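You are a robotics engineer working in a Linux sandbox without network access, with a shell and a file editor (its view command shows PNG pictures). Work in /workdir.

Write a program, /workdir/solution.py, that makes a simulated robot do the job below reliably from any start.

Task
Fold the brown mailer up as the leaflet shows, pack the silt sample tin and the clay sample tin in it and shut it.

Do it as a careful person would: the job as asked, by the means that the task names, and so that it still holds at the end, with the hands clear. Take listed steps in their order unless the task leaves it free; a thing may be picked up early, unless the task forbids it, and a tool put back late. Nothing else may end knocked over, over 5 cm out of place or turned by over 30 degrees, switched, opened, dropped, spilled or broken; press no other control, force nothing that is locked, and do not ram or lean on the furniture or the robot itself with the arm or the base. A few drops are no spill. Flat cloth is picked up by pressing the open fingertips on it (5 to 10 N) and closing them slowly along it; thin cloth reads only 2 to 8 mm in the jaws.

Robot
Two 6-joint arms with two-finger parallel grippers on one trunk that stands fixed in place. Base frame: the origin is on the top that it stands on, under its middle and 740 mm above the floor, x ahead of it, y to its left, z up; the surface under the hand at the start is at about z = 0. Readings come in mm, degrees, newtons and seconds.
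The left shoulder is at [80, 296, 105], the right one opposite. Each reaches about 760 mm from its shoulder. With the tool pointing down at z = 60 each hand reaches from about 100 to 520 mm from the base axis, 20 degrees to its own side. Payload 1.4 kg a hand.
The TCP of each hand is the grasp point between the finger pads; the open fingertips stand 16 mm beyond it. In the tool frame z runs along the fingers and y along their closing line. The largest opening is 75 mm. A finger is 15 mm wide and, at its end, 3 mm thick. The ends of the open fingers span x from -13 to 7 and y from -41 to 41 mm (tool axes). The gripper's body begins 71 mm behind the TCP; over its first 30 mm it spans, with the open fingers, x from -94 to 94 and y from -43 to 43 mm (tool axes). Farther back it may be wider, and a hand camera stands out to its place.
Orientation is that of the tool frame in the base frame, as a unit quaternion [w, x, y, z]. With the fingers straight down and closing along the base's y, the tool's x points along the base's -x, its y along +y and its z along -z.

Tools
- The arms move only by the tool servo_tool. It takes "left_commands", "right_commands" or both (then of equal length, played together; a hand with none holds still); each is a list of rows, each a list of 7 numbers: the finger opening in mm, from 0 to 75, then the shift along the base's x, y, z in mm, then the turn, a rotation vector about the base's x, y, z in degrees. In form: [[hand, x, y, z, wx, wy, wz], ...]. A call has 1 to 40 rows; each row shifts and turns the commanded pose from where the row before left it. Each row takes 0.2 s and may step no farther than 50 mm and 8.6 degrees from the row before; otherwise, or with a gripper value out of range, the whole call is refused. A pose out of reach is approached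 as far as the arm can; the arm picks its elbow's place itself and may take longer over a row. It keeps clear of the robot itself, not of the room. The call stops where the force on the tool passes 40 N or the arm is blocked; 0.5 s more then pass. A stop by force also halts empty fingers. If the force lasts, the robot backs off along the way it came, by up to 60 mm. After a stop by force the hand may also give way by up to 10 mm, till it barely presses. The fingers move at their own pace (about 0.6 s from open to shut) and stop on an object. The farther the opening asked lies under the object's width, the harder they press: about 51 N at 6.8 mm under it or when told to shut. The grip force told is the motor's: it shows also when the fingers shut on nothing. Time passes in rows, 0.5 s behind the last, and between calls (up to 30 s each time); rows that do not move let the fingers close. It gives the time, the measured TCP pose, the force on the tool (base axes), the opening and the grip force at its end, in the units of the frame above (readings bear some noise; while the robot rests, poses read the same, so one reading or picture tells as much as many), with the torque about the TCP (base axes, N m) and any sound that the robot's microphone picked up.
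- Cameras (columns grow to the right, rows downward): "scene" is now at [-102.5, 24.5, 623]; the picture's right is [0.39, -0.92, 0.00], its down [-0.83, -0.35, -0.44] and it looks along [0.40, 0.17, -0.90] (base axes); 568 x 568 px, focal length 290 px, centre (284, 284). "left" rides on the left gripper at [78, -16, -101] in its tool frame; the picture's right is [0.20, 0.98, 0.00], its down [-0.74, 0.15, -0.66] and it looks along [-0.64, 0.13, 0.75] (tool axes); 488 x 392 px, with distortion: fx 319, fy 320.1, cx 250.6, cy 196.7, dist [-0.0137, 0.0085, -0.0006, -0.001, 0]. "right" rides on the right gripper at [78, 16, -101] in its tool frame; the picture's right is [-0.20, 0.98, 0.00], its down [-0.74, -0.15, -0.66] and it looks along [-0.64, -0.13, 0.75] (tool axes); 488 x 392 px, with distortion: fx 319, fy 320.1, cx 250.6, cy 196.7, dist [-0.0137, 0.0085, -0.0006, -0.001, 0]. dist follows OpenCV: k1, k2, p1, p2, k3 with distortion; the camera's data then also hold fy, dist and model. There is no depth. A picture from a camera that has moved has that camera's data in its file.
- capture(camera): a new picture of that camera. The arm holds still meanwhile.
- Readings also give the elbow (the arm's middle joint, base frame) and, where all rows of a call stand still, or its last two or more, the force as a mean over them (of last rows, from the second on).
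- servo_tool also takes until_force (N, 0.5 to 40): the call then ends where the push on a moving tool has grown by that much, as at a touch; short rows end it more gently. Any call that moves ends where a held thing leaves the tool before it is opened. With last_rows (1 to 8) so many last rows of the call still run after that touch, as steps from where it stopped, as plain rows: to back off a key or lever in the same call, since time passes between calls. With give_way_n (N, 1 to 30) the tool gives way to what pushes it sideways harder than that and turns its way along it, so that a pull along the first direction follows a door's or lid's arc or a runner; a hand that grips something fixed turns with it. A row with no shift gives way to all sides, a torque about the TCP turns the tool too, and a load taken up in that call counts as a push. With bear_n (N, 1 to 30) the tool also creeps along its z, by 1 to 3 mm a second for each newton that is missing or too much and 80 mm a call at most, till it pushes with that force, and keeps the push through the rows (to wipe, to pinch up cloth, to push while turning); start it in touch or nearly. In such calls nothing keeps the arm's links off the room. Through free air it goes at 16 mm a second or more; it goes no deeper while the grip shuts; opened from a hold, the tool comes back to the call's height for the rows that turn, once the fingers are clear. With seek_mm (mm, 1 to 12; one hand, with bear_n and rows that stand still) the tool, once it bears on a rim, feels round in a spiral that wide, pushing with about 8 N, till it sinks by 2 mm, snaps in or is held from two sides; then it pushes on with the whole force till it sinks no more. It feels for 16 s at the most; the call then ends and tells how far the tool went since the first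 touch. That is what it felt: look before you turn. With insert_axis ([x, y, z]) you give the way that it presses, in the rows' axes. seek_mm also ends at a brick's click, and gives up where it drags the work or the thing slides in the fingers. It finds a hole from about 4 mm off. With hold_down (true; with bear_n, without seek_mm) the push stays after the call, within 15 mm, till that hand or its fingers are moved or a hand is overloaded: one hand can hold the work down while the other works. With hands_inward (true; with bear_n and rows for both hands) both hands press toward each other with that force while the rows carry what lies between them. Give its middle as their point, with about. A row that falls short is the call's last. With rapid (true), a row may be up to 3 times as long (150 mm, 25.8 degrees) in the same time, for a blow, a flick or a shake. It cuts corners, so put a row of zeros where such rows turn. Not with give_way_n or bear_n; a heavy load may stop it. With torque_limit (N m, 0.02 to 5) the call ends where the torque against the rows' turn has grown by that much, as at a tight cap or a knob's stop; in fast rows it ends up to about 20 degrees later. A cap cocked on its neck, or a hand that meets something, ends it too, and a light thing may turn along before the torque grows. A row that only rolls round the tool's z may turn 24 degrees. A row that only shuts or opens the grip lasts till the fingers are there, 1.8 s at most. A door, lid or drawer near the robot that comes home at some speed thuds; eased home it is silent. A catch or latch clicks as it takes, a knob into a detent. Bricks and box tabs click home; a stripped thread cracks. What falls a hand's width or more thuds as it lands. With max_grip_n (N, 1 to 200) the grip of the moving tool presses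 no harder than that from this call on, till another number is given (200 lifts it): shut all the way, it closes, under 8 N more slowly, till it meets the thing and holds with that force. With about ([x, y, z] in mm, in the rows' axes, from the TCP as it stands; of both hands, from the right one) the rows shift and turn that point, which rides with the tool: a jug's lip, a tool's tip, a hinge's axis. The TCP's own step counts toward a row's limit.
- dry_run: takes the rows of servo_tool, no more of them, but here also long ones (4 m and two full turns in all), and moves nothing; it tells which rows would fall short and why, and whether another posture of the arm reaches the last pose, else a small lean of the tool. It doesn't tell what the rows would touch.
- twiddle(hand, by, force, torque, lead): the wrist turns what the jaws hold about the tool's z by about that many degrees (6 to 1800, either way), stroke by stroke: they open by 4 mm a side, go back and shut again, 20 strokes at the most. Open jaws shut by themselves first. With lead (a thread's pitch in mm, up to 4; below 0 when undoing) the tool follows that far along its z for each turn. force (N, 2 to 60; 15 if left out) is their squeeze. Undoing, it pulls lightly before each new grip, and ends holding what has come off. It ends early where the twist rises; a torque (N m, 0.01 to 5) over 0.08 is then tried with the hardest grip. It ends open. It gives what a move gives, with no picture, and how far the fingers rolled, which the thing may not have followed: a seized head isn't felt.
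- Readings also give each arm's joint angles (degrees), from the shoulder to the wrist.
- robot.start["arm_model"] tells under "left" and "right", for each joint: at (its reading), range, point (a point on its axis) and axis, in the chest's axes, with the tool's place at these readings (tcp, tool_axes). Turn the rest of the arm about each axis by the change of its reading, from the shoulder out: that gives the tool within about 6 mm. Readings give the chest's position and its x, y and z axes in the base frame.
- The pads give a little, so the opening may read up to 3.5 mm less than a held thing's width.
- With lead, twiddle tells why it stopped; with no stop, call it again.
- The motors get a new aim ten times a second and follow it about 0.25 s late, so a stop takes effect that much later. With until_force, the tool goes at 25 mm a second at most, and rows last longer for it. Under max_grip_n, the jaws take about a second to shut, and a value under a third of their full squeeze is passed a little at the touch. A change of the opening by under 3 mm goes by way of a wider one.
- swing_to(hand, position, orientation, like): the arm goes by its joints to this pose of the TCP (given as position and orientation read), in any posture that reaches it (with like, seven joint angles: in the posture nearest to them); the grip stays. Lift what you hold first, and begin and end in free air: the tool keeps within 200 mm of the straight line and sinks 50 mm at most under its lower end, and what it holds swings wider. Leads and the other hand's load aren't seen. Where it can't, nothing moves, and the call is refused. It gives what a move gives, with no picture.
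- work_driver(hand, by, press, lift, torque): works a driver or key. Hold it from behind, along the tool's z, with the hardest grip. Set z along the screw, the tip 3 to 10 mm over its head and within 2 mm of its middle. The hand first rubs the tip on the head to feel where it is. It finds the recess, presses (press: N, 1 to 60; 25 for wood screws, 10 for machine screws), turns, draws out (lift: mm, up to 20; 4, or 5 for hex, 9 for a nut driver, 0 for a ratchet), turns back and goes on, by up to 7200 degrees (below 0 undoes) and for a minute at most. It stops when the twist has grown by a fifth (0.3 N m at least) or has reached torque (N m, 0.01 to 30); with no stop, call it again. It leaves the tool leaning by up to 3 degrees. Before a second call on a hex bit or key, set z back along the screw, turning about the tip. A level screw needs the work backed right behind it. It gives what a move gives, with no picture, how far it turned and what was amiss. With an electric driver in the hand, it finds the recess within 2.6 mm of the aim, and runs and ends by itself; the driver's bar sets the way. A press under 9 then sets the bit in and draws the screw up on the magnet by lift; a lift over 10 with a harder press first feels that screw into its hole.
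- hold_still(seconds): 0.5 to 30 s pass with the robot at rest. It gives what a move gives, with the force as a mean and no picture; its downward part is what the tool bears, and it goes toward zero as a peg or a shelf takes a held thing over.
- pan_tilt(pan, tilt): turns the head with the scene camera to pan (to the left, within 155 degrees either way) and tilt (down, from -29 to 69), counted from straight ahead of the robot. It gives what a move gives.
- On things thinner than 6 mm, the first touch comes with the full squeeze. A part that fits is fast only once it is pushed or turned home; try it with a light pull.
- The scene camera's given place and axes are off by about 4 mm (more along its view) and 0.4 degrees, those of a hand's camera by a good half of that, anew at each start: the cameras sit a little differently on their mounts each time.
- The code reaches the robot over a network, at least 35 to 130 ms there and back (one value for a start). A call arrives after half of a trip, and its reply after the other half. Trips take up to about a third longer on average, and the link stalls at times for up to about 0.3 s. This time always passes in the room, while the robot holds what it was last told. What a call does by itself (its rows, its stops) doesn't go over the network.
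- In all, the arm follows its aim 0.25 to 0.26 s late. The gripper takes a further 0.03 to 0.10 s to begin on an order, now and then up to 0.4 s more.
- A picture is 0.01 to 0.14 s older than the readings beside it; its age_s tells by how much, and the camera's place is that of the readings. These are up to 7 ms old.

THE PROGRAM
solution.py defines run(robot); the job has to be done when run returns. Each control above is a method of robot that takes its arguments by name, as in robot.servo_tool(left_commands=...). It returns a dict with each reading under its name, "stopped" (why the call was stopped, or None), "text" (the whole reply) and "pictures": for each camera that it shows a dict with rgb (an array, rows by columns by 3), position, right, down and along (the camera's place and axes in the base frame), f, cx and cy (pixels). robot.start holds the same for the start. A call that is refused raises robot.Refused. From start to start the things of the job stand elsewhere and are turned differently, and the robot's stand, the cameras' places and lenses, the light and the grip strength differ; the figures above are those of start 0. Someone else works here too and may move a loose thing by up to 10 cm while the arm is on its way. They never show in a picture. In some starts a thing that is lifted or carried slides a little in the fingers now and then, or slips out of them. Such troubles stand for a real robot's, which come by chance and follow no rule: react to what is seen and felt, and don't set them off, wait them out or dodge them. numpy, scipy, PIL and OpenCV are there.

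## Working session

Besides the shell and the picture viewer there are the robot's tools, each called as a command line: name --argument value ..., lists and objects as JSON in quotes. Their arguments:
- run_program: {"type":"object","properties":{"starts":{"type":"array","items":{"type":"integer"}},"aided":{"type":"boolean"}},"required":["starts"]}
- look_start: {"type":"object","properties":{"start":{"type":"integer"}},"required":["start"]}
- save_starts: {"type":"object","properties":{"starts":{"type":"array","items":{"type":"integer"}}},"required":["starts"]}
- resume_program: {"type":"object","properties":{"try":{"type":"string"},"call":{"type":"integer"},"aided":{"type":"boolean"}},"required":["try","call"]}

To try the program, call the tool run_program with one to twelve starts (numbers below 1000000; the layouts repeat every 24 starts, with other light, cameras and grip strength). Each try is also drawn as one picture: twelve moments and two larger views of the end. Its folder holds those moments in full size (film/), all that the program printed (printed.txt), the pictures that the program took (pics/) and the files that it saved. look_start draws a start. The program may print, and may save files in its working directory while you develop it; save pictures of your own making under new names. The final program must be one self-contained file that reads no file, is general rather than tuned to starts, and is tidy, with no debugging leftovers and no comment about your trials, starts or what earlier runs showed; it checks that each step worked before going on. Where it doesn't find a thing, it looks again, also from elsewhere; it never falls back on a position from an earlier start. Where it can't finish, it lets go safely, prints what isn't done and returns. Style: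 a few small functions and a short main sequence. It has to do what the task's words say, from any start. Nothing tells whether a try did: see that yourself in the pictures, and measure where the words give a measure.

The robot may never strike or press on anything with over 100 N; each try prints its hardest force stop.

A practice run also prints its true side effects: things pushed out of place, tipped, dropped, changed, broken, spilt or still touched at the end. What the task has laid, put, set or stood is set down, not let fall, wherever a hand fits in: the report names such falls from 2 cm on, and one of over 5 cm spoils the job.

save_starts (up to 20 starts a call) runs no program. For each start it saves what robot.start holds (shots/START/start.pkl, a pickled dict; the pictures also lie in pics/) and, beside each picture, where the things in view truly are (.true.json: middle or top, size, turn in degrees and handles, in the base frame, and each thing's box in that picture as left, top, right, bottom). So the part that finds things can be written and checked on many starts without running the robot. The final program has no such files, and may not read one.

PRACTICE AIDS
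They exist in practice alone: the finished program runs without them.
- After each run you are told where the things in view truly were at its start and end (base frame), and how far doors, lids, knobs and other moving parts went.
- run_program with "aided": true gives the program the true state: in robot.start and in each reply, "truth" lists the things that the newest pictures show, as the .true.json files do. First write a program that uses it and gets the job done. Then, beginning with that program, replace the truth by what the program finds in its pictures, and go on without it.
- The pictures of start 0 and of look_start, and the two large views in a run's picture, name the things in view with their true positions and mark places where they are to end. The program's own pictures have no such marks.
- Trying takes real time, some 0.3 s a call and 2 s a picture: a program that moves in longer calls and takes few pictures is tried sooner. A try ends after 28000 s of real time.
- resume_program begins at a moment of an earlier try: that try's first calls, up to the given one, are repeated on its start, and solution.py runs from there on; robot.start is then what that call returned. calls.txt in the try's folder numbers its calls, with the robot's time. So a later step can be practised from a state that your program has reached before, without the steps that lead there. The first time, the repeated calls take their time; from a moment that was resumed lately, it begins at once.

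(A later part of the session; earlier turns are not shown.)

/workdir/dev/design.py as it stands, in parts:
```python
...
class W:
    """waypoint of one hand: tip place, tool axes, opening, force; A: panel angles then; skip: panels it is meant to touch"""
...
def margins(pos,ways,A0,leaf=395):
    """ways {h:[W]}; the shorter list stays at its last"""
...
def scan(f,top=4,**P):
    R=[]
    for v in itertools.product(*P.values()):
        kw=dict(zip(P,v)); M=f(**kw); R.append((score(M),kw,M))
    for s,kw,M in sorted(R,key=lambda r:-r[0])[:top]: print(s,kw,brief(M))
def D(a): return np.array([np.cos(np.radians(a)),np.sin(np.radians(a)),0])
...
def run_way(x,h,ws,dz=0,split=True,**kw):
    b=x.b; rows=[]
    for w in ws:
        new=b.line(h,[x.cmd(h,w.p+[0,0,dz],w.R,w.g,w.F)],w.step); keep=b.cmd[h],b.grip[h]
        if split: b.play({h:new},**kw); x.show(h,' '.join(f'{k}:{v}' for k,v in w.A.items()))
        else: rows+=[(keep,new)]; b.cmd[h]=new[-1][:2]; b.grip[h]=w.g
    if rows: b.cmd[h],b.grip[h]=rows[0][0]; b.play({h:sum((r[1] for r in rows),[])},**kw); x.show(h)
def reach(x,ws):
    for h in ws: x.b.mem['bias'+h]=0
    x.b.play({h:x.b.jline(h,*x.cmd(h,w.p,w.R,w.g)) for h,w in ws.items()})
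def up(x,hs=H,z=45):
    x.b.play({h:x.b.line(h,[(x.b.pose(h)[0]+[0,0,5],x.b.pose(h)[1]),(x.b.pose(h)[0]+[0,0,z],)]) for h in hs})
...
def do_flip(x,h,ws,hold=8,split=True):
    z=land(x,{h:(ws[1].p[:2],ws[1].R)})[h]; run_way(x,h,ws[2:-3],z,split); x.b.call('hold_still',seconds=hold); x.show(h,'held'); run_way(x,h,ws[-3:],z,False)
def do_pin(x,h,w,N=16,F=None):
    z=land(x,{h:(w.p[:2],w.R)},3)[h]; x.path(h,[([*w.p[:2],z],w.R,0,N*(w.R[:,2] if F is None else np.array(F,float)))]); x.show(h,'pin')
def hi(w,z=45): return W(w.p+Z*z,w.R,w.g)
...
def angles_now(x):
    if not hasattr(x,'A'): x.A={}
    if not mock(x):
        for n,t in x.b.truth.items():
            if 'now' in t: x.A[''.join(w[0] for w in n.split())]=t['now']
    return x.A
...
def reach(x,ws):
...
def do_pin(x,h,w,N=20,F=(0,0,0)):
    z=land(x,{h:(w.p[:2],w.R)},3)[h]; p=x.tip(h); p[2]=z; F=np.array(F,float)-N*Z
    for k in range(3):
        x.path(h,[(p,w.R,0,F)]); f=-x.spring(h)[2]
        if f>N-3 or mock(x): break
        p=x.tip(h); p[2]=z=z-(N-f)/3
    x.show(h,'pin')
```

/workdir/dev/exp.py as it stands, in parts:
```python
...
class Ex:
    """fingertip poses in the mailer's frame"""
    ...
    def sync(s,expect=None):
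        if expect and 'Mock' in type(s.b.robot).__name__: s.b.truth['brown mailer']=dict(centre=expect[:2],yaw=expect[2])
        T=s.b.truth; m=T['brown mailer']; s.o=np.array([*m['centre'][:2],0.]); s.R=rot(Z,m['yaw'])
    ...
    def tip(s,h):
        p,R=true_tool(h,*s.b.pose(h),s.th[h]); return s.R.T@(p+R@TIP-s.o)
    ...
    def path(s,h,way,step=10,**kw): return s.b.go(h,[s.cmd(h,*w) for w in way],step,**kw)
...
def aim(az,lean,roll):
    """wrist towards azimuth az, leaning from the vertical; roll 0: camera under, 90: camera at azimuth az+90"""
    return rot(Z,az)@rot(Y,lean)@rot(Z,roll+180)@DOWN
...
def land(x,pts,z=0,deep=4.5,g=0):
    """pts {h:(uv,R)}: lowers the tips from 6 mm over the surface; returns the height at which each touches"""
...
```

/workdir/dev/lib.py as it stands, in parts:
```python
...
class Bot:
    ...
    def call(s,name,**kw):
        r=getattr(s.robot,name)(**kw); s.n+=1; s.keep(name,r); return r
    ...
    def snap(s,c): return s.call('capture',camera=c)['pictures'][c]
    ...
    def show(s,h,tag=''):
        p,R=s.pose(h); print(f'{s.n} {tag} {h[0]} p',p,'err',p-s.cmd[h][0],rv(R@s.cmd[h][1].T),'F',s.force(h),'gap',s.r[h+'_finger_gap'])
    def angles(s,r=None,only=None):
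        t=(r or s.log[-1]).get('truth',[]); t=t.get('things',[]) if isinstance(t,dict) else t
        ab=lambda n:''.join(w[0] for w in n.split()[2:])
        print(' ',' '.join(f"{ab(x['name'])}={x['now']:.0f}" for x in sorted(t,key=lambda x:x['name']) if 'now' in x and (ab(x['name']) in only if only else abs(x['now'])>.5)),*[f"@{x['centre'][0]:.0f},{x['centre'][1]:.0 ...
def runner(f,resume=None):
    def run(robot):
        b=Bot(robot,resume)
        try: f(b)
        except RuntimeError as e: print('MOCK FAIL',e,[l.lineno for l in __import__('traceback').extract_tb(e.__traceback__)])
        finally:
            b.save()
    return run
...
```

```bash
cd /workdir; cat dev/kin.py dev/cal.py dev/card.py dev/coll.py dev/mock.py dev/cam.py dev/flat.py dev/mont.py; tail -5 runs/034_start18/calls.txt
```

```text
import numpy as np
from scipy.spatial.transform import Rotation as Rot
def q2R(q): return Rot.from_quat([q[1],q[2],q[3],q[0]]).as_matrix()
def rot(axis,deg):
    a=np.asarray(axis,float); return Rot.from_rotvec(a/np.linalg.norm(a)*np.radians(deg)).as_matrix()
def unit(a):
    a=np.asarray(a,float); return a/np.linalg.norm(a)
X,Y,Z=np.eye(3)
SIDE={'left':1,'right':-1}
L1,L2,A2=264.0,252.24,13.76
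L3=73.5; TOFF=np.array([44.2,0,166.5])
LO=np.array([-148,-88,2,-88,2,-118.]); HI=np.array([173,118,175,88,178,118.])
def frames(h,q):
    """q: six joint readings. returns joint points, axes, tcp, R"""
    s=SIDE[h]
    R=rot(Z,-s*q[0]); p0=np.array([60,300*s,64.]); P=[p0];A=[-s*Z]
    p=p0+R@np.array([20,0,41.]); P.append(p);A.append(R@Y)
    R1=R@rot(Y,q[1]); p=p+R1@Z*L1; P.append(p);A.append(R@Y)
    R2=R1@rot(Y,q[2]); p=p+R2@rot(Y,-A2)@Z*L2; P.append(p);A.append(R@Y)
    R3=R2@rot(Y,q[3]); p=p+R3@Z*L3; P.append(p);A.append(-s*R3@X)
    R4=R3@rot(X,-s*(q[4]-90)); P.append(p);A.append(-s*R4@Z)
    R5=R4@rot(Z,-s*q[5])
    return np.array(P),np.array(A),p+R5@TOFF,R5
def fk(h,q): return frames(h,q)[2:]
def ik(h,p,R):
    s=SIDE[h]; W=p-R@TOFF; d=W[:2]-[60,300*s]; yaw=np.degrees(np.arctan2(d[1],d[0]))
    Rl=rot(Z,-yaw)@R; z=Rl[:,2]
    a=np.degrees(np.arcsin(np.clip(-z[1],-1,1))); pit=np.degrees(np.arctan2(z[0],z[2]))
    if pit<-45: pit+=360
    M=(rot(Y,pit)@rot(X,a)).T@Rl; roll=np.degrees(np.arctan2(M[1,0],M[0,0]))
    r=np.hypot(*d)-20-L3*np.sin(np.radians(pit)); zz=W[2]-105-L3*np.cos(np.radians(pit))
    D=np.hypot(r,zz); c=(D*D-L1*L1-L2*L2)/(2*L1*L2)
    e=np.arccos(np.clip(c,-1,1))
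    sh=np.degrees(np.arctan2(r,zz)-np.arctan2(L2*np.sin(e),L1+L2*np.cos(e)))
    el=np.degrees(e)+A2
    q=np.array([-s*yaw,sh,el,pit-sh-el,90-s*a,-s*roll])
    m=min((q-LO).min(),(HI-q).min())
    if c>0.97: m=min(m,(0.97-c)*100)
    return q,m
def six(j): j=np.array(j,float); return j[[0,1,3,4,5,6]]
def tool(z,x):
    z=unit(z); x=np.asarray(x,float); x=unit(x-z*(x@z)); return np.column_stack([x,np.cross(z,x),z])
CAMP={'left':np.array([78,-16,-101.]),'right':np.array([78,16,-101.])}
from flat import *
def grav(h,q):
    P,A,p,R=frames(h,q)
    M=[((P[1]+P[2])/2,1.4,1),((P[2]+P[3])/2,1.0,2),((P[3]+P[4])/2,.45,3),(P[4]+R[:,2]*20,.4,4),(P[4]+R[:,2]*90+R[:,0]*10,.7,5)]
    return np.array([sum(np.cross(c-P[j],-Z*m*9.81e-3)@A[j] for c,m,k in M if k>=j) for j in range(6)])
def true_tool(h,p,R,th):
    q=ik(h,p,R)[0]; p0,R0=fk(h,q+th[:6]+np.r_[0,th[17:21],0]*grav(h,q)); B=Rv(np.r_[th[15:17],0]); o=np.array([60,300*SIDE[h],0])
    return o+th[12:15]+B@(p0-o),B@R0
def true_cam(h,c,p,R,th):
    pt,Rt=true_tool(h,p,R,th); d=dict(c); d['position']=pt+Rt@(R.T@(np.array(c['position'])-p)+th[6:9]); T=Rt@Rv(th[9:12])@R.T
    for k in('right','down','along'): d[k]=T@c[k]
    return d,T
def read_for(h,p,R,th):
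    a,A=p,R
    for _ in range(4):
        t,T=true_tool(h,a,A,th); a=a+p-t; A=R@T.T@A
    return a,A
if __name__=='__main__':
    D=pickle.load(open('/tmp/D.pkl','rb')); TH={}
    for h in H:
        E=[d for d in D if d['h']==h and d['n']>60 and d['st']==18]
        def f(th):
            o=[]
            for d in E:
                c,T=true_cam(h,d['c'],*epose(d,h),th); o.append(np.linalg.cholesky(np.linalg.inv(d['cov'])).T@(np.r_[c['position']-d['c']['position'],rv(T)]-d['x']))
            return np.r_[np.concatenate(o)/4,(th-np.r_[np.zeros(17),.1,.1,.6,.6])/np.r_[[3]*6,[2]*3,[.3]*3,[8]*3,1,1,.1,.1,.3,.5]]
        TH[h]=least_squares(f,np.zeros(21),method='lm').x; print(TH[h])
    pickle.dump(TH,open('/workdir/dev/th18.pkl','wb'))
from coll import *
# name: parent, hinge point, outward direction, polygon
PAN={'b':(None,None,None,[(-88,-54),(88,-54),(88,54),(-88,54)]),
'fw':('b',(0,-54),(0,-1),[(-85,-108.5),(85,-108.5),(85,-54),(-85,-54)]),
'bw':('b',(0,54),(0,1),[(-85,54),(85,54),(85,109),(-85,109)]),
'l':('bw',(0,108.9),(0,1),[(-77,109),(77,109),(77,213.6),(-77,213.6)]),
'tf':('l',(0,213.6),(0,1),[(-72,213.6),(72,213.6),(72,245),(56,262),(-56,262),(-72,245)])}
for k,s in (('l',-1),('r',1)):
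    m=lambda P,t=1:[(s*u,t*v) for u,v in P][::s*t]
    ear=[(85,56),(133,56),(133,90),(109,105),(85,106.5)]
    PAN.update({k+'fe':('fw',(85*s,0),(s,0),m(ear,-1)),k+'be':('bw',(85*s,0),(s,0),m(ear)),k+'lw':('l',(77*s,0),(s,0),m([(77,109.5),(95,119),(120,152),(120,186),(77,205)])),
     k+'ow':('b',(88.3*s,0),(s,0),m([(88.3,-54.3),(143.3,-54.3),(143.3,54.3),(88.3,54.3)])),k+'wt':(k+'ow',(143.3*s,0),(s,0),m([(143.3,-50.5),(150.2,-50.5),(150.2,50.5),(143.3,50.5)])),
     k+'iw':(k+'wt',(150.2*s,0),(s,0),m([(150.2,-50.5),(202,-48),(202,48),(150.2,50.5)]))})
def panels(A):
    T={'b':(np.eye(3),np.zeros(3))}
    for n,(par,c,d,_) in PAN.items():
        if par: c=np.array([*c,1.5]); R=rot(np.cross([*d,0],Z),A.get(n,0)); Rp,tp=T[par]; T[n]=(Rp@R,tp+Rp@(c-R@c))
    return T
def sdf(P,A,skip=()):
    out={}
    for n,(R,t) in panels(A).items():
        if n in skip: continue
        L=(P-t)@R; V=np.array(PAN[n][3],float); E=np.roll(V,-1,0)-V; D=L[:,None,:2]-V; s=np.clip((D*E).sum(2)/(E*E).sum(1),0,1)
        d=np.linalg.norm(D-s[...,None]*E,axis=2).min(1); d[(E[:,0]*D[...,1]-E[:,1]*D[...,0]>=0).all(1)]=0
        out[n]=np.hypot(d,L[:,2]-1.5)-1.5
    return out
import functools
@functools.cache
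def cloud(h,g):
    """points and radii of the hand in the tool frame"""
    P=[]
    for z in np.arange(14,-63,-6.):
        x0=np.interp(-z,[-14,11,50,62],[-4.5,-28,-55,-70]); t=np.interp(-z,[-14,11,50,62],[2.6,7,22,25])
        P+=[(x,y*(g/2+k),z,0) for x in np.linspace(x0,6.5,int((6.5-x0)/8)+2) for y in(1,-1) for k in(0,t)]
    P+=[(x,y,z,0) for x in np.linspace(-94,7,13) for y in np.linspace(-43,43,11) for z in(-62,-74,-85)]
    S=np.array([(-44,0,-100,30),(-44,0,-135,32),(-44,0,-166,35),(86,-18,-110,20),(65,-15,-108,10),(45,-12,-108,10),(25,-10,-108,10),(5,-8,-108,10)],float); S[:,1]*=SIDE[h]
    return np.r_[np.array(P),S]
def clear(h,p,R,g,A,skip=(),tipfree=22):
    """p,R: tcp in the mailer frame"""
    C=cloud(h,g); C=C[C[:,2]<14-tipfree]; P=p+C[:,:3]@R.T; D=sdf(P,A,skip); D['table']=P[:,2]
    return {n:((d-C[:,3]).min(),C[(d-C[:,3]).argmin(),:3].round().astype(int).tolist()) for n,d in D.items()}
if __name__=='__main__': print(np.c_[LK,SF].round()[LK>=4], MF[:5].round())
from lib import *
def links(h,q):
    s=SIDE[h]; R=rot(Z,-s*q[0]); p=np.array([60,300*s,105.])+R@[20,0,0]; R1=R@rot(Y,q[1]); p2=p+R1@Z*L1; R2=R1@rot(Y,q[2]); p3=p2+R2@rot(Y,-A2)@Z*L2
    R3=R2@rot(Y,q[3]); p4=p3+R3@Z*L3; R4=R3@rot(X,-s*(q[4]-90)); R5=R4@rot(Z,-s*q[5]); M=np.diag([1,s,1.])
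    return np.array([[60,300*s,0],p,p,p2,p3,p4,p4+R5@TOFF]),np.array([M,R@M,R1@M,R2@M,R3@M,R4@M,R5@M])
S0=[(0,0,0,20,45),(0,0,-60,-10,35),(0,0,60,-10,35),(0,0,0,55,40),(1,0,0,0,50)]+[(2,0,0,z,36) for z in (50,100,150,200)]+[(2,0,0,264,50),(3,-50,0,10,42)]+[(3,-60,0,z,33) for z in (60,110,160,205)]+[(4,0,0,0,42),(4,-20,0,35,35),(4,-65,0,73,35),(4,-40,0,73,35),(5,0,0,0,35),(5,0,0,35,32)]+[(6,-44,0,-100,33),(6,-75,20,-68,24),(6,-75,-20,-68,24),(6,-15,20,-68,24),(6,-15,-20,-68,24),(6,-45,0,-45,22),(6,-15,0,-38,22),(6,-12,0,-12,15),(6,0,0,8,8),(6,86,-18,-110,22),(6,45,-12,-108,10),(6,10,-8,-108,10)]
S0=np.array(S0,float); LK=S0[:,0].astype(int)
MAST=np.array([(0,0,25,42)]+[(-z*.2,0,z,27) for z in range(70,600,40)],float)
OWN=np.array([[a>=4 and b<=2 for b in LK] for a in LK]); MOV=LK>=2
def spheres(h,q,S):
    P,R=links(h,q); return P[LK]+np.einsum('nij,nj->ni',R[LK],S[:,:3])
try: SF,MF=pickle.load(open('/workdir/dev/coll.pkl','rb'))
except Exception: pass
def gaps(Q):
    C={h:spheres(h,q,SF) for h,q in Q.items()}; d=lambda a,ra,b,rb:np.linalg.norm(a[:,None]-b[None],axis=2)-ra[:,None]-rb[None]; r=SF[:,3]; o={}
    for h in C: o[h]=min(d(C[h],r,C[h],r)[OWN].min(),d(C[h][MOV],r[MOV],MF[:,:3],MF[:,3]).min())
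    if len(C)==2: o['both']=d(C['left'],r,C['right'],r).min()
    return o
if __name__=='__main__':
    import re,glob
    from scipy.optimize import minimize
    from collections import Counter
    D=sum([pickle.load(open(f,'rb')) for f in glob.glob('/workdir/runs/*/dry.pkl')],[]); A=[];why=Counter()
    for Q,q0,t in D:
        n=len(list(Q.values())[0]); f=sorted((int(a),b) for a,b in re.findall(r'\(row (\d+): ([^;]*)',t)); k=f[0][0]-1 if f else n
        if f: why[f[0][1]]+=1
        def add(i,y):
            L=[links(h,Q[h][i] if h in Q else q0[h]) for h in H]; A.append(([l[0] for l in L],[l[1] for l in L],y))
        if f and 'meet' in f[0][1] and k>=7: add(k,-1)
        for i in (k-1,k-3):
            if i>=6: add(i,1)
    print(why); P=np.array([a[0] for a in A])[:,:,LK]; R=np.array([a[1] for a in A])[:,:,LK]; y=np.array([a[2] for a in A]); n=len(LK); m=len(MAST)
    I,J=np.nonzero(OWN); mi,mj=np.nonzero(np.outer(MOV,np.ones(m))); bi,bj=np.nonzero(np.outer(LK>=2,LK>=0))
    I,J=np.r_[I,I+n,mi,mi+n,bi],np.r_[J,J+n,mj+2*n,mj+2*n,bj+n]
    x0=np.r_[S0[:,1:].ravel(),MAST.ravel()]; N=np.arange(len(y))
    def world(x):
        S=x[:4*n].reshape(n,4); M=x[4*n:].reshape(m,4); C=(P+np.einsum('ahnij,nj->ahni',R,S[:,:3])).reshape(len(y),2*n,3)
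        return np.concatenate([C,np.broadcast_to(M[:,:3],(len(y),m,3))],1),np.r_[S[:,3],S[:,3],M[:,3]]
    x=x0.copy()
    for rnd in range(4):
        C,r=world(x); K=np.array([np.argsort(np.linalg.norm(c[I]-c[J],axis=1)-r[I]-r[J])[:14] for c in C]); i,j=I[K],J[K]
        def f(x):
            C,r=world(x); v=C[N[:,None],i]-C[N[:,None],j]; L=np.linalg.norm(v,axis=2); d=L-r[i]-r[j]; w=np.exp(-(d-d.min(1)[:,None])/1.); g=d.min(1)-np.log(w.sum(1)); w/=w.sum(1)[:,None]
            z=-y*g/2.5; wt=np.where(y<0,2,1); l=np.logaddexp(0,z); dg=wt*-y/2.5/(1+np.exp(-z))/(1+l/3); G=np.zeros_like(C); gr=np.zeros(len(r)); u=(dg[:,None]*w)
            np.add.at(G,(N[:,None],i),u[...,None]*v/L[...,None]); np.add.at(G,(N[:,None],j),-u[...,None]*v/L[...,None]); np.add.at(gr,i,-u); np.add.at(gr,j,-u)
            gS=np.c_[np.einsum('ahnij,ahni->nj',R,G[:,:2*n].reshape(-1,2,n,3)),gr[:n]+gr[n:2*n]]; gM=np.c_[G[:,2*n:].sum(0),gr[2*n:]]; f.g=g
            return (wt*3*np.log1p(l/3)).sum()+((x-x0)**2).sum()/200,np.r_[gS.ravel(),gM.ravel()]+(x-x0)/100
        x=minimize(f,x,jac=True,method='L-BFGS-B',options=dict(maxiter=120)).x; f(x)
        print('hit',np.percentile(f.g[y<0],[50,90,97,100]),'free',np.percentile(f.g[y>0],[0,1,3,10]))
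    S=x[:4*n].reshape(n,4); M=x[4*n:].reshape(m,4); pickle.dump((S,M),open('/workdir/dev/coll.pkl','wb')); print(np.c_[LK,S].round().astype(int).tolist(),M.round().astype(int).tolist())
def worst(h,q):
    C=spheres(h,q,SF); r=SF[:,3]; d=np.linalg.norm(C[:,None]-C[None],axis=2)-r[:,None]-r[None]; d[~OWN]=999; i,j=np.unravel_index(d.argmin(),d.shape)
    e=np.linalg.norm(C[:,None]-MF[None,:,:3],axis=2)-r[:,None]-MF[None,:,3]; e[~MOV]=999; k,l=np.unravel_index(e.argmin(),e.shape)
    return ('own',round(d[i,j]),int(i),int(j),'mast',round(e[k,l]),int(k),int(l))
import sys,runpy,os
sys.path.insert(0,'/workdir/dev')
from coll import *
def hull(h,g):
    s=SIDE[h]; P=[(x,y*(g/2+t),z) for y in(1,-1) for x,t,z in((-28,7,-11),(7,7,-11),(-55,22,-50),(7,25,-52))]
    return np.array(P+[(x,y,z) for x in(-94,7) for y in(-43,43) for z in(-62,-80)]+[(86+a,-18*s+b,-110+c) for a in(-15,15) for b in(-15,15) for c in(-15,15)])
class Mock:
    class Refused(Exception): pass
    mock=True
    def __init__(s,st,cmd=None):
        s.start=st; s.r={k:v for k,v in st.items() if k[:4] in('left','righ','cloc')}; s.p=cmd or {h:(np.array(st[h+'_position']),q2R(st[h+'_orientation'])) for h in H}; s.n=0; s.g={h:75 for h in H}; s.t=0
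    def reply(s):
        s.n+=1; r=dict(s.r,text='',stopped=None,pictures={c:None for c in('scene','left','right')},clock=s.t); r['pictures']={}
        for h,(p,R) in s.p.items():
            q=Rot.from_matrix(R).as_quat(); j=ik(h,p,R)[0]; r[h+'_position']=p; r[h+'_orientation']=[q[3],*q[:3]]; r[h+'_joint angles']=np.insert(j,2,0); r[h+'_finger_gap']=s.g[h]
        return r
    def servo_tool(s,**kw):
        rows={h:kw[h+'_commands'] for h in H if h+'_commands' in kw}; W={}
        for k in range(len(list(rows.values())[0])):
            for h,v in rows.items():
                r=np.array(v[k]); assert np.linalg.norm(r[1:4])<=50 and np.linalg.norm(r[4:])<=8.6,r; p,R=s.p[h]; s.p[h]=(p+r[1:4],Rv(r[4:])@R); s.g[h]=r[0]
            I={h:ik(h,*s.p[h]) for h in H}; G=gaps({h:I[h][0] for h in H}); s.t+=.2
            for h in H: G['joint '+h]=I[h][1]+5; G['table '+h]=(s.p[h][0]+hull(h,s.g[h])@s.p[h][1].T)[:,2].min()+8
            for a,v in G.items():
                if v<8 and v<W.get(a,(99,))[0]: W[a]=(round(float(v),1),k)
        s.t+=.6
        if W: print('  MOCK call',s.n+1,W)
        return s.reply()
    def capture(s,camera): r=s.reply(); r['pictures']={camera:{}}; return r
    def __getattr__(s,n): return lambda **kw:s.reply()
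if __name__=='__main__':
    os.chdir('/tmp'); import json,io,contextlib
    if len(sys.argv)>2:
        e=[e for e in pickle.load(open(f'/workdir/runs/{sys.argv[1]}/log.pkl','rb')) if e['n']==int(sys.argv[2])][-1]
        m=Mock({**e['state'],'clock':0,'truth':list(e['known'].values())},dict(e['cmd'])); m.n=e['n']
    else:
        st=pickle.load(open(f'/workdir/shots/{sys.argv[1]}/start.pkl','rb')); st['truth']=json.load(open(f'/workdir/shots/{sys.argv[1]}/pics/000_scene.true.json'))['things']; m=Mock(st)
    f=io.StringIO()
    try:
        with contextlib.redirect_stdout(f): runpy.run_path('/workdir/solution.py')['run'](m)
    finally: print('\n'.join(l for l in f.getvalue().split('\n') if 'MOCK' in l or 'unreach' in l),'\nmock time',round(m.t),'calls',m.n)
import cv2, json, pickle, glob
from lib import *
def proj(c,P):
    P=np.atleast_2d(P)-np.array(c['position']); x=P@c['right']; y=P@c['down']; z=P@c['along']; x=x/z;y=y/z
    if 'dist' in c:
        k1,k2,p1,p2,k3=c['dist']; r=x*x+y*y; d=1+k1*r+k2*r*r+k3*r**3
        x,y=x*d+2*p1*x*y+p2*(r+2*x*x),y*d+p1*(r+2*y*y)+2*p2*x*y
    return np.column_stack([c['f']*x+c['cx'],c.get('fy',c['f'])*y+c['cy']])
def loadrun(n,st="*"):
    d=glob.glob(f'/workdir/runs/{n:03d}_start{st}')[0]; L=pickle.load(open(d+'/log.pkl','rb'))
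    fs=[f for f in sorted(glob.glob(d+'/pics/*.png'),key=lambda f:int(f.split('/')[-1].split('_')[0])) if '/000_' not in f]
    caps=[e for e in L if e['name']=='capture']
    for e,f in zip(caps,fs[-len(caps):]):
        e['cam']=list(e['cams'])[0]; e['c']=dict(e['cams'][e['cam']]); e['c']['rgb']=cv2.imread(f)[:,:,::-1].copy(); e['file']=f
    return L,caps
def epose(e,h): return np.array(e['state'][h+'_position']),q2R(e['state'][h+'_orientation'])
def warp(c,o,a,b,ar,br,k=4):
    A,B=np.meshgrid(np.arange(ar[0],ar[1],1/k),np.arange(br[0],br[1],1/k))
    P=o+A[...,None]*a+B[...,None]*b; uv=proj(c,P.reshape(-1,3)).reshape(*A.shape,2).astype(np.float32)
    return cv2.remap(c['rgb'],uv[...,0],uv[...,1],cv2.INTER_CUBIC)
def grid(im,ar,br,k,step=10,col=(0,255,255)):
    o=im.copy()
    for a in range(int(np.ceil(ar[0]/step))*step,ar[1],step):
        x=int((a-ar[0])*k); cv2.line(o,(x,0),(x,o.shape[0]),col,1)
    for a in range(int(np.ceil(br[0]/step))*step,br[1],step):
        x=int((a-br[0])*k); cv2.line(o,(0,x),(o.shape[1],x),col,1)
    o=cv2.addWeighted(o,.25,im,.75,0)
    for a in range(int(np.ceil(ar[0]/step/2))*step*2,ar[1],step*2): cv2.putText(o,str(a),(int((a-ar[0])*k),12),0,.4,(255,0,0))
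    for a in range(int(np.ceil(br[0]/step/2))*step*2,br[1],step*2): cv2.putText(o,str(a),(0,int((a-br[0])*k)),0,.4,(255,0,0))
    return o
def out(im,f='/tmp/m.png'): cv2.imwrite(f,im[:,:,::-1])
from cam import *
from scipy.optimize import least_squares
from scipy.ndimage import map_coordinates
HALF=[(0,-97.5),(7,-101),(10.5,-108.5),(85,-108.5),(85,-106.5),(109,-105),(133,-90),(133,-60),(130,-56),(85,-56),(85,-54.3),(143,-54.3),(143,-50.5),(202,-48),(202,48),(143,50.5),(143,54.3),(85,54.3),(85,56),(130,56),(133,60),(133,90),(109,105),(85,106.5),(77,109.5),(85,112),(95,119),(108,134),(120,152),(120,186),(77,205),(77,212),(72,213),(72,236),(69,250),(62,258),(52,262),(0,262)]
def outline(half): return np.array(half+[(-u,v) for u,v in half[-2:0:-1]],float)
def samples(poly,step=4):
    P=[];N=[]
    for a,b in zip(poly,np.roll(poly,-1,0)):
        L=np.linalg.norm(b-a); n=int(round(L/step))
        for k in range(n): P.append(a+(b-a)*(k+.5)/n); N.append(np.array([b[1]-a[1],a[0]-b[0]])/L)
    return np.array(P),np.array(N)
def allsamples(poly):
    P,N=samples(poly,3)
    for a in (1,-1):
        for b in (1,-1):
            q=np.array([(78,17),(78,38.5),(82.5,38.5),(82.5,17)])*[a,b]
            p,n=samples(q if a*b>0 else q[::-1],3); P=np.r_[P,p]; N=np.r_[N,n]
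    return P,N
def chroma(rgb):
    f=rgb.astype(np.float32); return f[...,0]-f[...,2]
def moved(c,x):
    R=Rv(x[3:]); d=dict(c); d['position']=np.array(c['position'])+x[:3]
    for k in('right','down','along'): d[k]=R@c[k]
    return d
def fitcam(c,o,Rm,poly,mask):
    ch=cv2.GaussianBlur(chroma(c['rgb']),(0,0),.8); lvl=np.percentile(ch[mask>0],90)
    br=np.clip((ch/lvl-.45)*5,-1,1)*mask
    best=None; k=.5
    T=np.zeros((int(480*k),int(500*k)),np.float32); cv2.fillPoly(T,[np.round((poly+[250,160])*k).astype(np.int32)],1)
    T=T-.7*(cv2.dilate(T,np.ones((25,25)))-T)
    for a in range(-8,9,2):
        R=rot(Z,a)@Rm; w=warp({**c,'rgb':br.astype(np.float32)},o+3*Z,R[:,0],R[:,1],(-290,290),(-200,360),k)
        m=cv2.matchTemplate(w,T,cv2.TM_CCORR); _,v,_,l=cv2.minMaxLoc(m)
        if best is None or v>best[0]: best=(v,a,R@np.array([l[0]/k-40,l[1]/k-40,0]))
    _,a,t=best; R=rot(Z,-a); x=np.r_[o+R@(np.array(c['position'])-o-t)-c['position'],0,0,-a]
    P,N=allsamples(poly); W=o+np.c_[P,np.full(len(P),3.)]@Rm.T; NW=np.c_[N,np.zeros(len(P))]@Rm.T; TW=np.cross(Z,NW)
    for w in (20,14,10,6,4,3):
        d=moved(c,x); uv=proj(d,W); t=proj(d,W+TW)-uv; n=np.c_[t[:,1],-t[:,0]]; n/=np.linalg.norm(n,axis=1)[:,None]
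        n*=np.sign(((proj(d,W+NW)-uv)*n).sum(1))[:,None]
        s=np.arange(-w-2,w+2.01,.5); G=uv[:,None]+n[:,None]*s[None,:,None]
        v=map_coordinates(ch,[G[...,1],G[...,0]],order=1); ok=map_coordinates(mask,[G[...,1],G[...,0]],order=0).min(1)>0
        g=(v[:,:-4]-v[:,4:]); j=g[:,1:-1].argmax(1)+1; I=np.arange(len(j)); g0,g1,g2=g[I,j-1],g[I,j],g[I,j+1]
        off=s[j+2]+.5*np.clip(.5*(g0-g2)/np.minimum(g0-2*g1+g2,-1e-6),-1,1); ok&=(g1>.25*lvl)&((W-d['position'])@d['along']>30)
        tgt=(uv+n*off[:,None])[ok]; n=n[ok]; Wk=W[ok]
        f=lambda x:np.r_[((proj(moved(c,x),Wk)-tgt)*n).sum(1),x*.02]
        r=least_squares(f,x,loss='cauchy',f_scale=max(.5,w/6)); x=r.x
    cov=np.linalg.inv(r.jac.T@r.jac)
    global LAST; LAST=(np.nonzero(ok)[0],r.fun[:-6]/np.linalg.norm(proj(d,Wk+NW[ok])-proj(d,Wk),axis=1))
    return x,ok.sum(),np.median(np.abs(r.fun[:-6])),cov
def gripmask(C,h):
    m=np.median([chroma(e['c']['rgb']) for e in C if e['cam']==h],0); m=np.percentile([chroma(e['c']['rgb']) for e in C if e['cam']==h],90,axis=0)
    return cv2.erode((m>25).astype(np.uint8),np.ones((7,7)))
import sys,glob
from PIL import Image,ImageDraw
def mont(files,out='/tmp/m.png',cols=3,scale=1.0,flip=True,crop=None):
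    ims=[]
    for f in files:
        im=Image.open(f).convert('RGB')
        if flip and ('left' in f or 'right' in f): im=im.rotate(180)
        elif crop: im=im.crop(crop)
        im=im.resize((int(im.width*scale),int(im.height*scale)),Image.LANCZOS); ImageDraw.Draw(im).text((3,3),f.split('/')[-1],fill=(255,0,0)); ims.append(im)
    w=max(i.width for i in ims);h=max(i.height for i in ims); cols=min(cols,len(ims))
    M=Image.new('RGB',(w*cols,h*((len(ims)+cols-1)//cols)))
    for k,im in enumerate(ims): M.paste(im,(w*(k%cols),h*(k//cols)))
    M.save(out)
def last(): return sorted(glob.glob('/workdir/runs/*'),key=lambda s:int(s.split('/')[-1].split('_')[0]))[-1]
if __name__=='__main__':
    import argparse
    a=argparse.ArgumentParser(); a.add_argument('-r',default=None); a.add_argument('-c',type=int,default=3); a.add_argument('-s',type=float,default=1); a.add_argument('-p',default='*'); a.add_argument('-i',default=None); a.add_argument('-k',default=None); a.add_argument('-o',default='/tmp/m.png')
    a=a.parse_args(); d=glob.glob(f'/workdir/runs/{a.r}_*')[0] if a.r else last()
    fs=[f for f in sorted(glob.glob(f'{d}/pics/{a.p}.png')) if '/000_' not in f]
    if a.i: fs=eval(f'fs[{a.i}]') if ':' in a.i else [fs[int(k)] for k in a.i.split(',')]
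    print(d,len(fs)); mont(fs,a.o,a.c,a.s,crop=eval(a.k) if a.k else None)
80 127.2 s servo_tool
81 128.6 s servo_tool
82 129.7 s servo_tool
83 131.1 s servo_tool
84 131.1 s capture
```

View /workdir/start0/pics/000_scene.png

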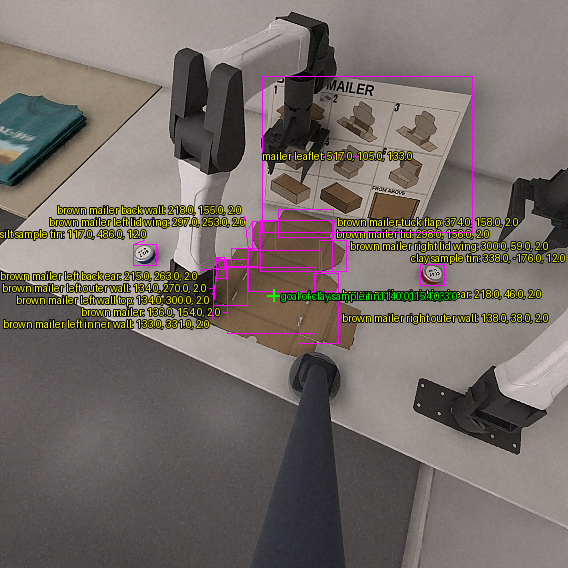

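```bash
cd /workdir; cat >> dev/design.py <<'EOF'
def over(name,c,az,L,roll,t0,side=0,l0=12,l1=25,r=.7,N=6,end=140):
    """second stroke: from under the raised edge to the hard stop"""
    c=np.array([*c,0.]); d=D(az); rad=lambda t:d*np.cos(np.radians(t))+Z*np.sin(np.radians(t)); lean=lambda t:np.interp(t,[t0,110],[l0,l1]); R=lambda t:rot(d,side)@aim(az,lean(t),roll); k=(name,)
    h0=L*np.sin(np.radians(t0)); tip=lambda t,h:c+rad(t)*L-Z*(h-1)+d*(2.6+h*np.tan(np.radians(10-lean(t))))
    w=[W(c+d*(L+12)+Z*45,R(0),A={name:t0}),W(c+d*(L+12)+Z*1,R(0)),W(tip(t0,h0),R(t0),0,-N*d*.7,skip=k,step=3)]
    w+=[W(tip(t,h),R(t),0,-N*f*rad(t)+3*rad(t+90),{name:t},k,3) for t,h,f in (((t0+50)/2,h0,1),(50,max(h0,12),.8),(70,L*(1-r),.3))]
    w+=[W(c+Z*1.5+rad(t)*L*r+rad(t-90)*4,R(t),0,f*rad(t+90),{name:t},k,4) for t,f in((95,4),(120,5),(end,8))]
    return w+[W(c+Z*1.5+rad(t)*L*q+rad(t-90)*4,R(120),A={name:t},skip=k,step=10) for t,q in((120,r),(95,.85))]+[W(c+d*10+Z*(L+18),R(60),A={name:80},step=20)]
EOF
cat > solution.py <<'EOF'
import sys; sys.path.insert(0,'/workdir/dev')
from design import *
def main(b):
    x=Ex(b); x.only=['tf','rlw','llw']; A=angles_now(x)
    pin=W([0,145,3],aim(-135,25,-90)); ws=over('tf',(10,213.6),90,48.4,-90,A.get('tf',14),10,8,12)
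    reach(x,{'right':ws[0],'left':hi(pin)}); do_pin(x,'left',pin,16,(0,3,0)); x.sync(); do_flip(x,'right',ws); up(x,['left']); b.snap('scene'); x.sync()
    pin=W([-10,165,3],aim(-150,25,-90)); ws=over('rlw',(77,168),0,43,-90,A.get('rlw',20),0,12,20)
    reach(x,{'right':ws[0],'left':hi(pin)}); do_pin(x,'left',pin,16,(3,2,0)); x.sync(); do_flip(x,'right',ws); up(x,['left']); b.snap('scene'); x.sync()
    pin=W([10,165,3],aim(-30,25,90)); ws=over('llw',(-77,168),180,43,90,A.get('llw',22),0,12,20)
    reach(x,{'left':ws[0],'right':hi(pin)}); do_pin(x,'right',pin,16,(-3,2,0)); x.sync(); do_flip(x,'left',ws); up(x,['right']); b.snap('scene'); x.sync(); b.angles()
run=runner(main,('034_start18',84))
EOF
python3 dev/mock.py 034_start18 84
```

```text
MOCK FAIL unreachable right [ 10. 274.  45.] [ 47.   67.2  13.8  99.9  78.9 -55.1] [84, 6, 88, 14] 
mock time 0 calls 84
```

```bash
cd /workdir; python3 - <<'EOF'
import json,glob
for s in range(24):
    T={}
    for f in glob.glob(f'shots/{s}/pics/000_*.true.json'):
        for t in json.load(open(f))['things']: T[t['name']]=t
    g=lambda n:(lambda t:f"({t['centre'][0]:.0f},{t['centre'][1]:.0f}"+(f",{t['yaw']:.0f})" if 'tin' not in n else ')'))(T[n]) if n in T else '-'
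    print(s,g('brown mailer'),'leaf',g('mailer leaflet'),'tins',g('silt sample tin'),g('clay sample tin'),[n for n in T if 'mailer' not in n and 'tin' not in n])
print(T['mailer leaflet'],T['silt sample tin'],T['brown mailer left inner wall'])
EOF
cat dev/topmap.py
```

```text
0 (136,154,-89) leaf (517,105,-80) tins (117,486) (338,-176) []
1 (149,128,117) leaf - tins (187,-176) (101,555) []
2 (149,-141,-102) leaf (522,-202,-81) tins (100,114) (172,-481) []
3 (132,124,99) leaf - tins (77,-143) (155,450) []
4 (158,119,103) leaf - tins (8,-101) (16,486) []
5 (248,-348,-75) leaf (543,-94,-51) tins (40,87) (434,-499) []
6 (131,134,-110) leaf - tins (282,462) (148,-184) []
7 (148,104,-87) leaf (511,92,-92) tins (97,475) (288,-111) []
8 (150,152,84) leaf - tins (86,-136) (164,529) []
9 (153,145,99) leaf - tins (54,-87) (170,471) []
10 (148,-116,-81) leaf (516,-262,-100) tins (187,193) (168,-466) []
11 (132,-129,-105) leaf (498,-23,-78) tins (270,89) (105,-484) []
12 (148,-65,-87) leaf (521,-55,-93) tins (154,216) (126,-531) []
13 (139,-136,72) leaf - tins (51,-484) (84,113) []
14 (173,141,-114) leaf (521,225,-80) tins (103,499) (294,-195) []
15 (182,-96,-54) leaf (508,-157,-95) tins (234,309) (96,-450) []
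16 (120,101,-95) leaf (519,67,-86) tins (156,460) (58,-170) []
17 (127,-135,-86) leaf (495,-193,-103) tins (238,113) (303,-383) []
18 (149,2,-61) leaf (522,22,-93) tins (273,283) (274,-199) []
19 (146,71,103) leaf - tins (2,-144) (217,324) []
20 (140,89,-111) leaf (514,83,-84) tins (301,538) (114,-144) []
21 (281,-305,-79) leaf (496,-51,-34) tins (126,-89) (408,-582) []
22 (232,-369,-23) leaf (487,-66,-45) tins (132,-67) (582,-493) []
23 (136,99,-102) leaf (517,41,-90) tins (292,365) (12,-140) []
{'name': 'mailer leaflet', 'centre': [517.0, 41.0, 133.0], 'size': [420.0, 193.0, 265.0], 'yaw': -90.0, 'tilt': 0, 'foot_top_z': [0.0, 265.0], 'box': [-1, 39, 189, 398]} {'name': 'silt sample tin', 'centre': [292.0, 365.0, 12.0], 'size': [47.0, 47.0, 23.0], 'yaw': -5.0, 'tilt': 0, 'foot_top_z': [0.0, 23.0]} {'name': 'brown mailer left inner wall', 'centre': [172.0, 272.0, 2.0], 'handles': [[176.0, 291.0, 2.0]], 'moves': 'turns', 'axis': [0.98, -0.2, 0.0], 'pivot': [166.0, 246.0, 2.0], 'now': 0.0, 'shut_open': [90.0, 0.0]}
from flat import *
def top(st,k=.36):
    s=pickle.load(open(f'/workdir/shots/{st}/start.pkl','rb')); c=s['pictures']['scene']; T=json.load(open(f'/workdir/shots/{st}/pics/000_scene.true.json'))['things']
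    im=warp(c,np.zeros(3),-Y,-X,(-700,700),(-750,400),k); px=lambda p:(int((-p[1]+700)*k),int((-p[0]+750)*k))
    for t in T:
        if t['name']=='mailer leaflet':
            R=rot(Z,t['yaw']); P=[np.array(t['centre'])+R@[a*210,b*96.5,0] for a,b in((1,1),(1,-1),(-1,-1),(-1,1))]; cv2.polylines(im,[np.array([px(p) for p in P])],True,(255,0,255),1)
        if 'tin' in t['name']: cv2.circle(im,px(t['centre']),int(24*k),(255,0,0),1)
        if t['name']=='brown mailer':
            R=rot(Z,t['yaw']); cv2.polylines(im,[np.array([px(np.array(t['centre'])+R@[*p,0]) for p in outline(HALF)])],True,(0,255,0),1)
    for p in((0,0),(60,300),(60,-300)): cv2.circle(im,px(p),int(45*k),(0,255,255),1)
    for xx in range(0,700,100): cv2.circle(im,px((xx,0)),1,(255,255,0),-1)
    cv2.putText(im,str(st),(5,20),0,.7,(255,255,0),2); return im
if __name__=='__main__':
    L=[top(int(a)) for a in sys.argv[1:]]; L+=[L[0]*0]*(-len(L)%3); out(np.vstack([np.hstack(L[i:i+3]) for i in range(0,len(L),3)]))
```

```bash
cd /workdir; cat >> dev/design.py <<'EOF'
def backway(u,roll,l0,l1,side=0,N=7,r=100):
    c=np.array([u,54,0.]); d=D(90); L=208; rad=lambda t:d*np.cos(np.radians(t))+Z*np.sin(np.radians(t)); lean=lambda t:np.interp(t,[0,60,140],[l0,l1,l1+5]); R=lambda t:rot(d,side)@aim(90,lean(t),roll); k=('tf',); A=lambda t:{'bw':t}
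    w=[W(c+d*(L+10)+Z*45,R(0)),W(c+d*(L+10),R(0)),W(c+d*(L+2.5)-Z*2.5,R(0),0,-N*d,skip=k,step=2)]
    w+=[W(c+rad(t)*(L+1)-Z*.5,R(t),0,-N*f*rad(t)+1*rad(t+90),A(t),k,4) for t,f in((3,1),(8,1),(15,1),(25,.8),(35,.6),(45,.3))]
    w+=[W(c+rad(t)*L-Z*h+d*(3+h*np.tan(np.radians(14-lean(t)))),R(t),0,1*rad(t+90),A(t),k,6) for t,h in((55,20),(70,45),(85,58))]
    k=('tf','l'); w+=[W(c+Z*1.5+rad(t)*q+rad(t-90)*4,R(t),0,f*rad(t+90),A(t),k,6) for t,q,f in((105,140,1.5),(122,(140+r)/2,2),(140,r,4))]
    return w+[W(c+Z*1.5+rad(t)*q+rad(t-90)*4,R(t),A=A(t),skip=k,step=10) for t,q in((120,125),(100,155))]+[W(c+d*35+Z*225,R(60),A=A(80),step=20)]
EOF
cat > /tmp/s.py <<'EOF'
import sys; sys.path.insert(0,'/workdir/dev')
from design import *
for pos in ((105,-100),(115,-130),(105,-60)):
    print(pos)
    scan(lambda u,roll,l0,l1,side:margins(pos,{'right':backway(u,roll,l0,l1,side)[:-1]},{}),top=3,u=[-35,0],roll=[-90,90],l0=[1,8],l1=[0,10,20],side=[-15,0,15])
    scan(lambda u,v,az,lean,roll:margins(pos,{'left':[W([u,v,3],aim(az,lean,roll),A={'bw':t},skip=('low',)) for t in (0,60,90,115,140)]},{}),top=4,u=[-76,-100],v=[-35,-10],az=[150,180,210],lean=[25,40],roll=[0,90,-90,45,-45,135])
EOF
time python3 /tmp/s.py
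```

```text
(105, -100)
-3 {'u': -35, 'roll': -90, 'l0': 1, 'l1': 0, 'side': 15} jr=(12,8,3) cr=(16,11,'l',[6,7,-10]) leaf=(-3,1)
-3 {'u': -35, 'roll': -90, 'l0': 1, 'l1': 10, 'side': 15} jr=(4,9,3) cr=(12,11,'l',[6,7,-10]) leaf=(-3,1)
-5 {'u': -35, 'roll': -90, 'l0': 1, 'l1': 0, 'side': 0} jr=(-1,8,3) cr=(15,15,'llw',[-31,9,-16]) leaf=(-5,1)
4 {'u': -100, 'v': -35, 'az': 180, 'lean': 40, 'roll': 90} jl=(17,4,2) cl=(2,4,'llw',[7,-34,-62]) sl=(13,0)
-2 {'u': -76, 'v': -35, 'az': 150, 'lean': 40, 'roll': 135} cl=(-1,4,'table',[-94,43,-62]) arm=(2,2,'left','llw') sl=(23,0)
-2 {'u': -76, 'v': -35, 'az': 180, 'lean': 40, 'roll': 0} cl=(-1,4,'llw',[-25,18,-40]) arm=(9,3,'left','llw') sl=(1,0)
-2 {'u': -76, 'v': -10, 'az': 180, 'lean': 40, 'roll': 90} jl=(23,4,2) cl=(-1,4,'lbe',[-30,16,-34]) arm=(18,2,'left','llw') sl=(-2,4)
(115, -130)
-15 {'u': -35, 'roll': -90, 'l0': 1, 'l1': 0, 'side': 15} jr=(12,8,3) cr=(16,11,'l',[6,7,-10]) leaf=(-15,1)
-15 {'u': -35, 'roll': -90, 'l0': 1, 'l1': 10, 'side': 15} jr=(3,8,3) cr=(12,11,'l',[6,7,-10]) leaf=(-15,1)
-15 {'u': -35, 'roll': -90, 'l0': 1, 'l1': 20, 'side': 15} jr=(-7,9,3) cr=(10,11,'l',[6,7,-10]) leaf=(-15,1)
-2 {'u': -76, 'v': -35, 'az': 150, 'lean': 40, 'roll': 135} cl=(-1,4,'table',[-94,43,-62]) arm=(2,2,'left','llw')
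-2 {'u': -76, 'v': -35, 'az': 180, 'lean': 40, 'roll': 0} cl=(-1,4,'llw',[-25,18,-40]) arm=(9,3,'left','llw') sl=(10,4)
-2 {'u': -76, 'v': -35, 'az': 210, 'lean': 25, 'roll': 90} jl=(5,4,5) cl=(-1,4,'llw',[-1,-9,-74]) arm=(1,3,'left','tf') sl=(14,0)
-2 {'u': -100, 'v': -35, 'az': 150, 'lean': 25, 'roll': 135} cl=(-1,4,'llw',[-9,-18,-40]) arm=(0,2,'left','llw') sl=(18,4)
(105, -60)
0 {'u': -35, 'roll': -90, 'l0': 1, 'l1': 0, 'side': 15} jr=(11,8,3) cr=(16,11,'l',[6,7,-10]) leaf=(0,1)
0 {'u': -35, 'roll': -90, 'l0': 1, 'l1': 10, 'side': 15} jr=(3,8,3) cr=(12,11,'l',[6,7,-10]) leaf=(0,1)
-3 {'u': 0, 'roll': -90, 'l0': 1, 'l1': 0, 'side': 15} jr=(12,8,3) cr=(16,11,'l',[6,7,-10]) leaf=(-3,1)
4 {'u': -100, 'v': -35, 'az': 180, 'lean': 40, 'roll': 90} jl=(10,0,2) cl=(2,4,'llw',[7,-34,-62])
2 {'u': -100, 'v': -35, 'az': 180, 'lean': 40, 'roll': -90} jl=(9,4,2) cl=(1,4,'llw',[-10,43,-62]) sl=(20,0)
2 {'u': -100, 'v': -10, 'az': 180, 'lean': 40, 'roll': -90} jl=(8,0,2) cl=(1,4,'llw',[-35,43,-62]) sl=(17,0)
0 {'u': -100, 'v': -35, 'az': 180, 'lean': 40, 'roll': -45} jl=(16,4,2) cl=(0,4,'llw',[-41,24,-58]) sl=(8,0)
real	0m33.243s
user	0m33.308s
sys	0m0.084s
```

```bash
cd /workdir; cat > /tmp/s.py <<'EOF'
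import sys; sys.path.insert(0,'/workdir/dev')
from design import *
pos=(96,6,-81)
scan(lambda u,roll,l0,l1,side:margins(pos,{'right':backway(u,roll,l0,l1,side)[:12]},{}),top=3,u=[0,30],roll=[-90],l0=[1],l1=[-10,0,10],side=[0,10,20,30])
scan(lambda u,v,az,lean,roll:margins(pos,{'left':[W([u,v,3],aim(az,lean,roll),A={'bw':t},skip=('b',)) for t in (0,60,95)]},{}),top=4,u=[-20,-45],v=[-10,5],az=[180,210,240],lean=[15,25],roll=[0,90,-90,45,-45,135])
EOF
time python3 /tmp/s.py
```

```text
13 {'u': 0, 'roll': -90, 'l0': 1, 'l1': -10, 'side': 10} jr=(9,8,3) cr=(20,1,'tf',[6,7,-10]) leaf=(13,1)
11 {'u': 0, 'roll': -90, 'l0': 1, 'l1': -10, 'side': 20} jr=(21,8,3) cr=(18,1,'tf',[6,7,-10]) leaf=(11,1)
11 {'u': 0, 'roll': -90, 'l0': 1, 'l1': 0, 'side': 20} jr=(12,8,3) cr=(15,11,'l',[6,7,-10]) leaf=(11,1)
16 {'u': -20, 'v': 5, 'az': 210, 'lean': 15, 'roll': -45} cl=(8,2,'l',[7,43,-62]) sl=(21,2)
12 {'u': -45, 'v': -10, 'az': 180, 'lean': 25, 'roll': 0} cl=(8,2,'l',[-94,43,-85]) arm=(12,2,'left','tf') sl=(17,0)
11 {'u': -20, 'v': -10, 'az': 180, 'lean': 15, 'roll': 0} cl=(9,2,'l',[-94,43,-85]) arm=(11,2,'left','tf') sl=(19,2)
11 {'u': -20, 'v': -10, 'az': 180, 'lean': 25, 'roll': 0} cl=(8,2,'l',[-94,43,-85]) arm=(11,2,'left','tf') sl=(22,0)
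real	0m4.414s
user	0m4.571s
sys	0m0.036s
```

```bash
cd /workdir; cat > solution.py <<'EOF'
import sys; sys.path.insert(0,'/workdir/dev')
from design import *
def main(b):
    x=Ex(b); x.only=['tf','l','bw','fw']; h='right'
    pin=W([-20,5,3],aim(210,15,-45)); ws=backway(0,-90,1,-5,18)[:12]; ws[11].p[1]-=12
    reach(x,{h:ws[0],'left':hi(pin)}); do_pin(x,'left',pin,16,(0,2,0)); x.sync()
    z=land(x,{h:(ws[1].p[:2],ws[1].R)})[h]; run_way(x,h,ws[2:],z); b.snap('scene'); b.call('hold_still',seconds=5)
    x.path(h,[([0,110,175],ws[11].R),([20,190,200],ws[11].R)]); x.show(h); b.snap('scene'); b.angles()
run=runner(main,('028_start18',13))
EOF
python3 dev/mock.py 028_start18 13
```

```text
MOCK FAIL unreachable right [20, 190, 200] [ 54.1  25.1  52.   88.2  81.2 -45.2] [84, 8, 25, 14] 
mock time 37 calls 34
```

```bash
cd /workdir; sed -i 's/(\[20,190,200\],ws\[11\].R)/([20,190,200],rot(Y,25)@aim(90,-15,-90))/' solution.py; python3 dev/mock.py 028_start18 13
```

```text
 
mock time 40 calls 36
```

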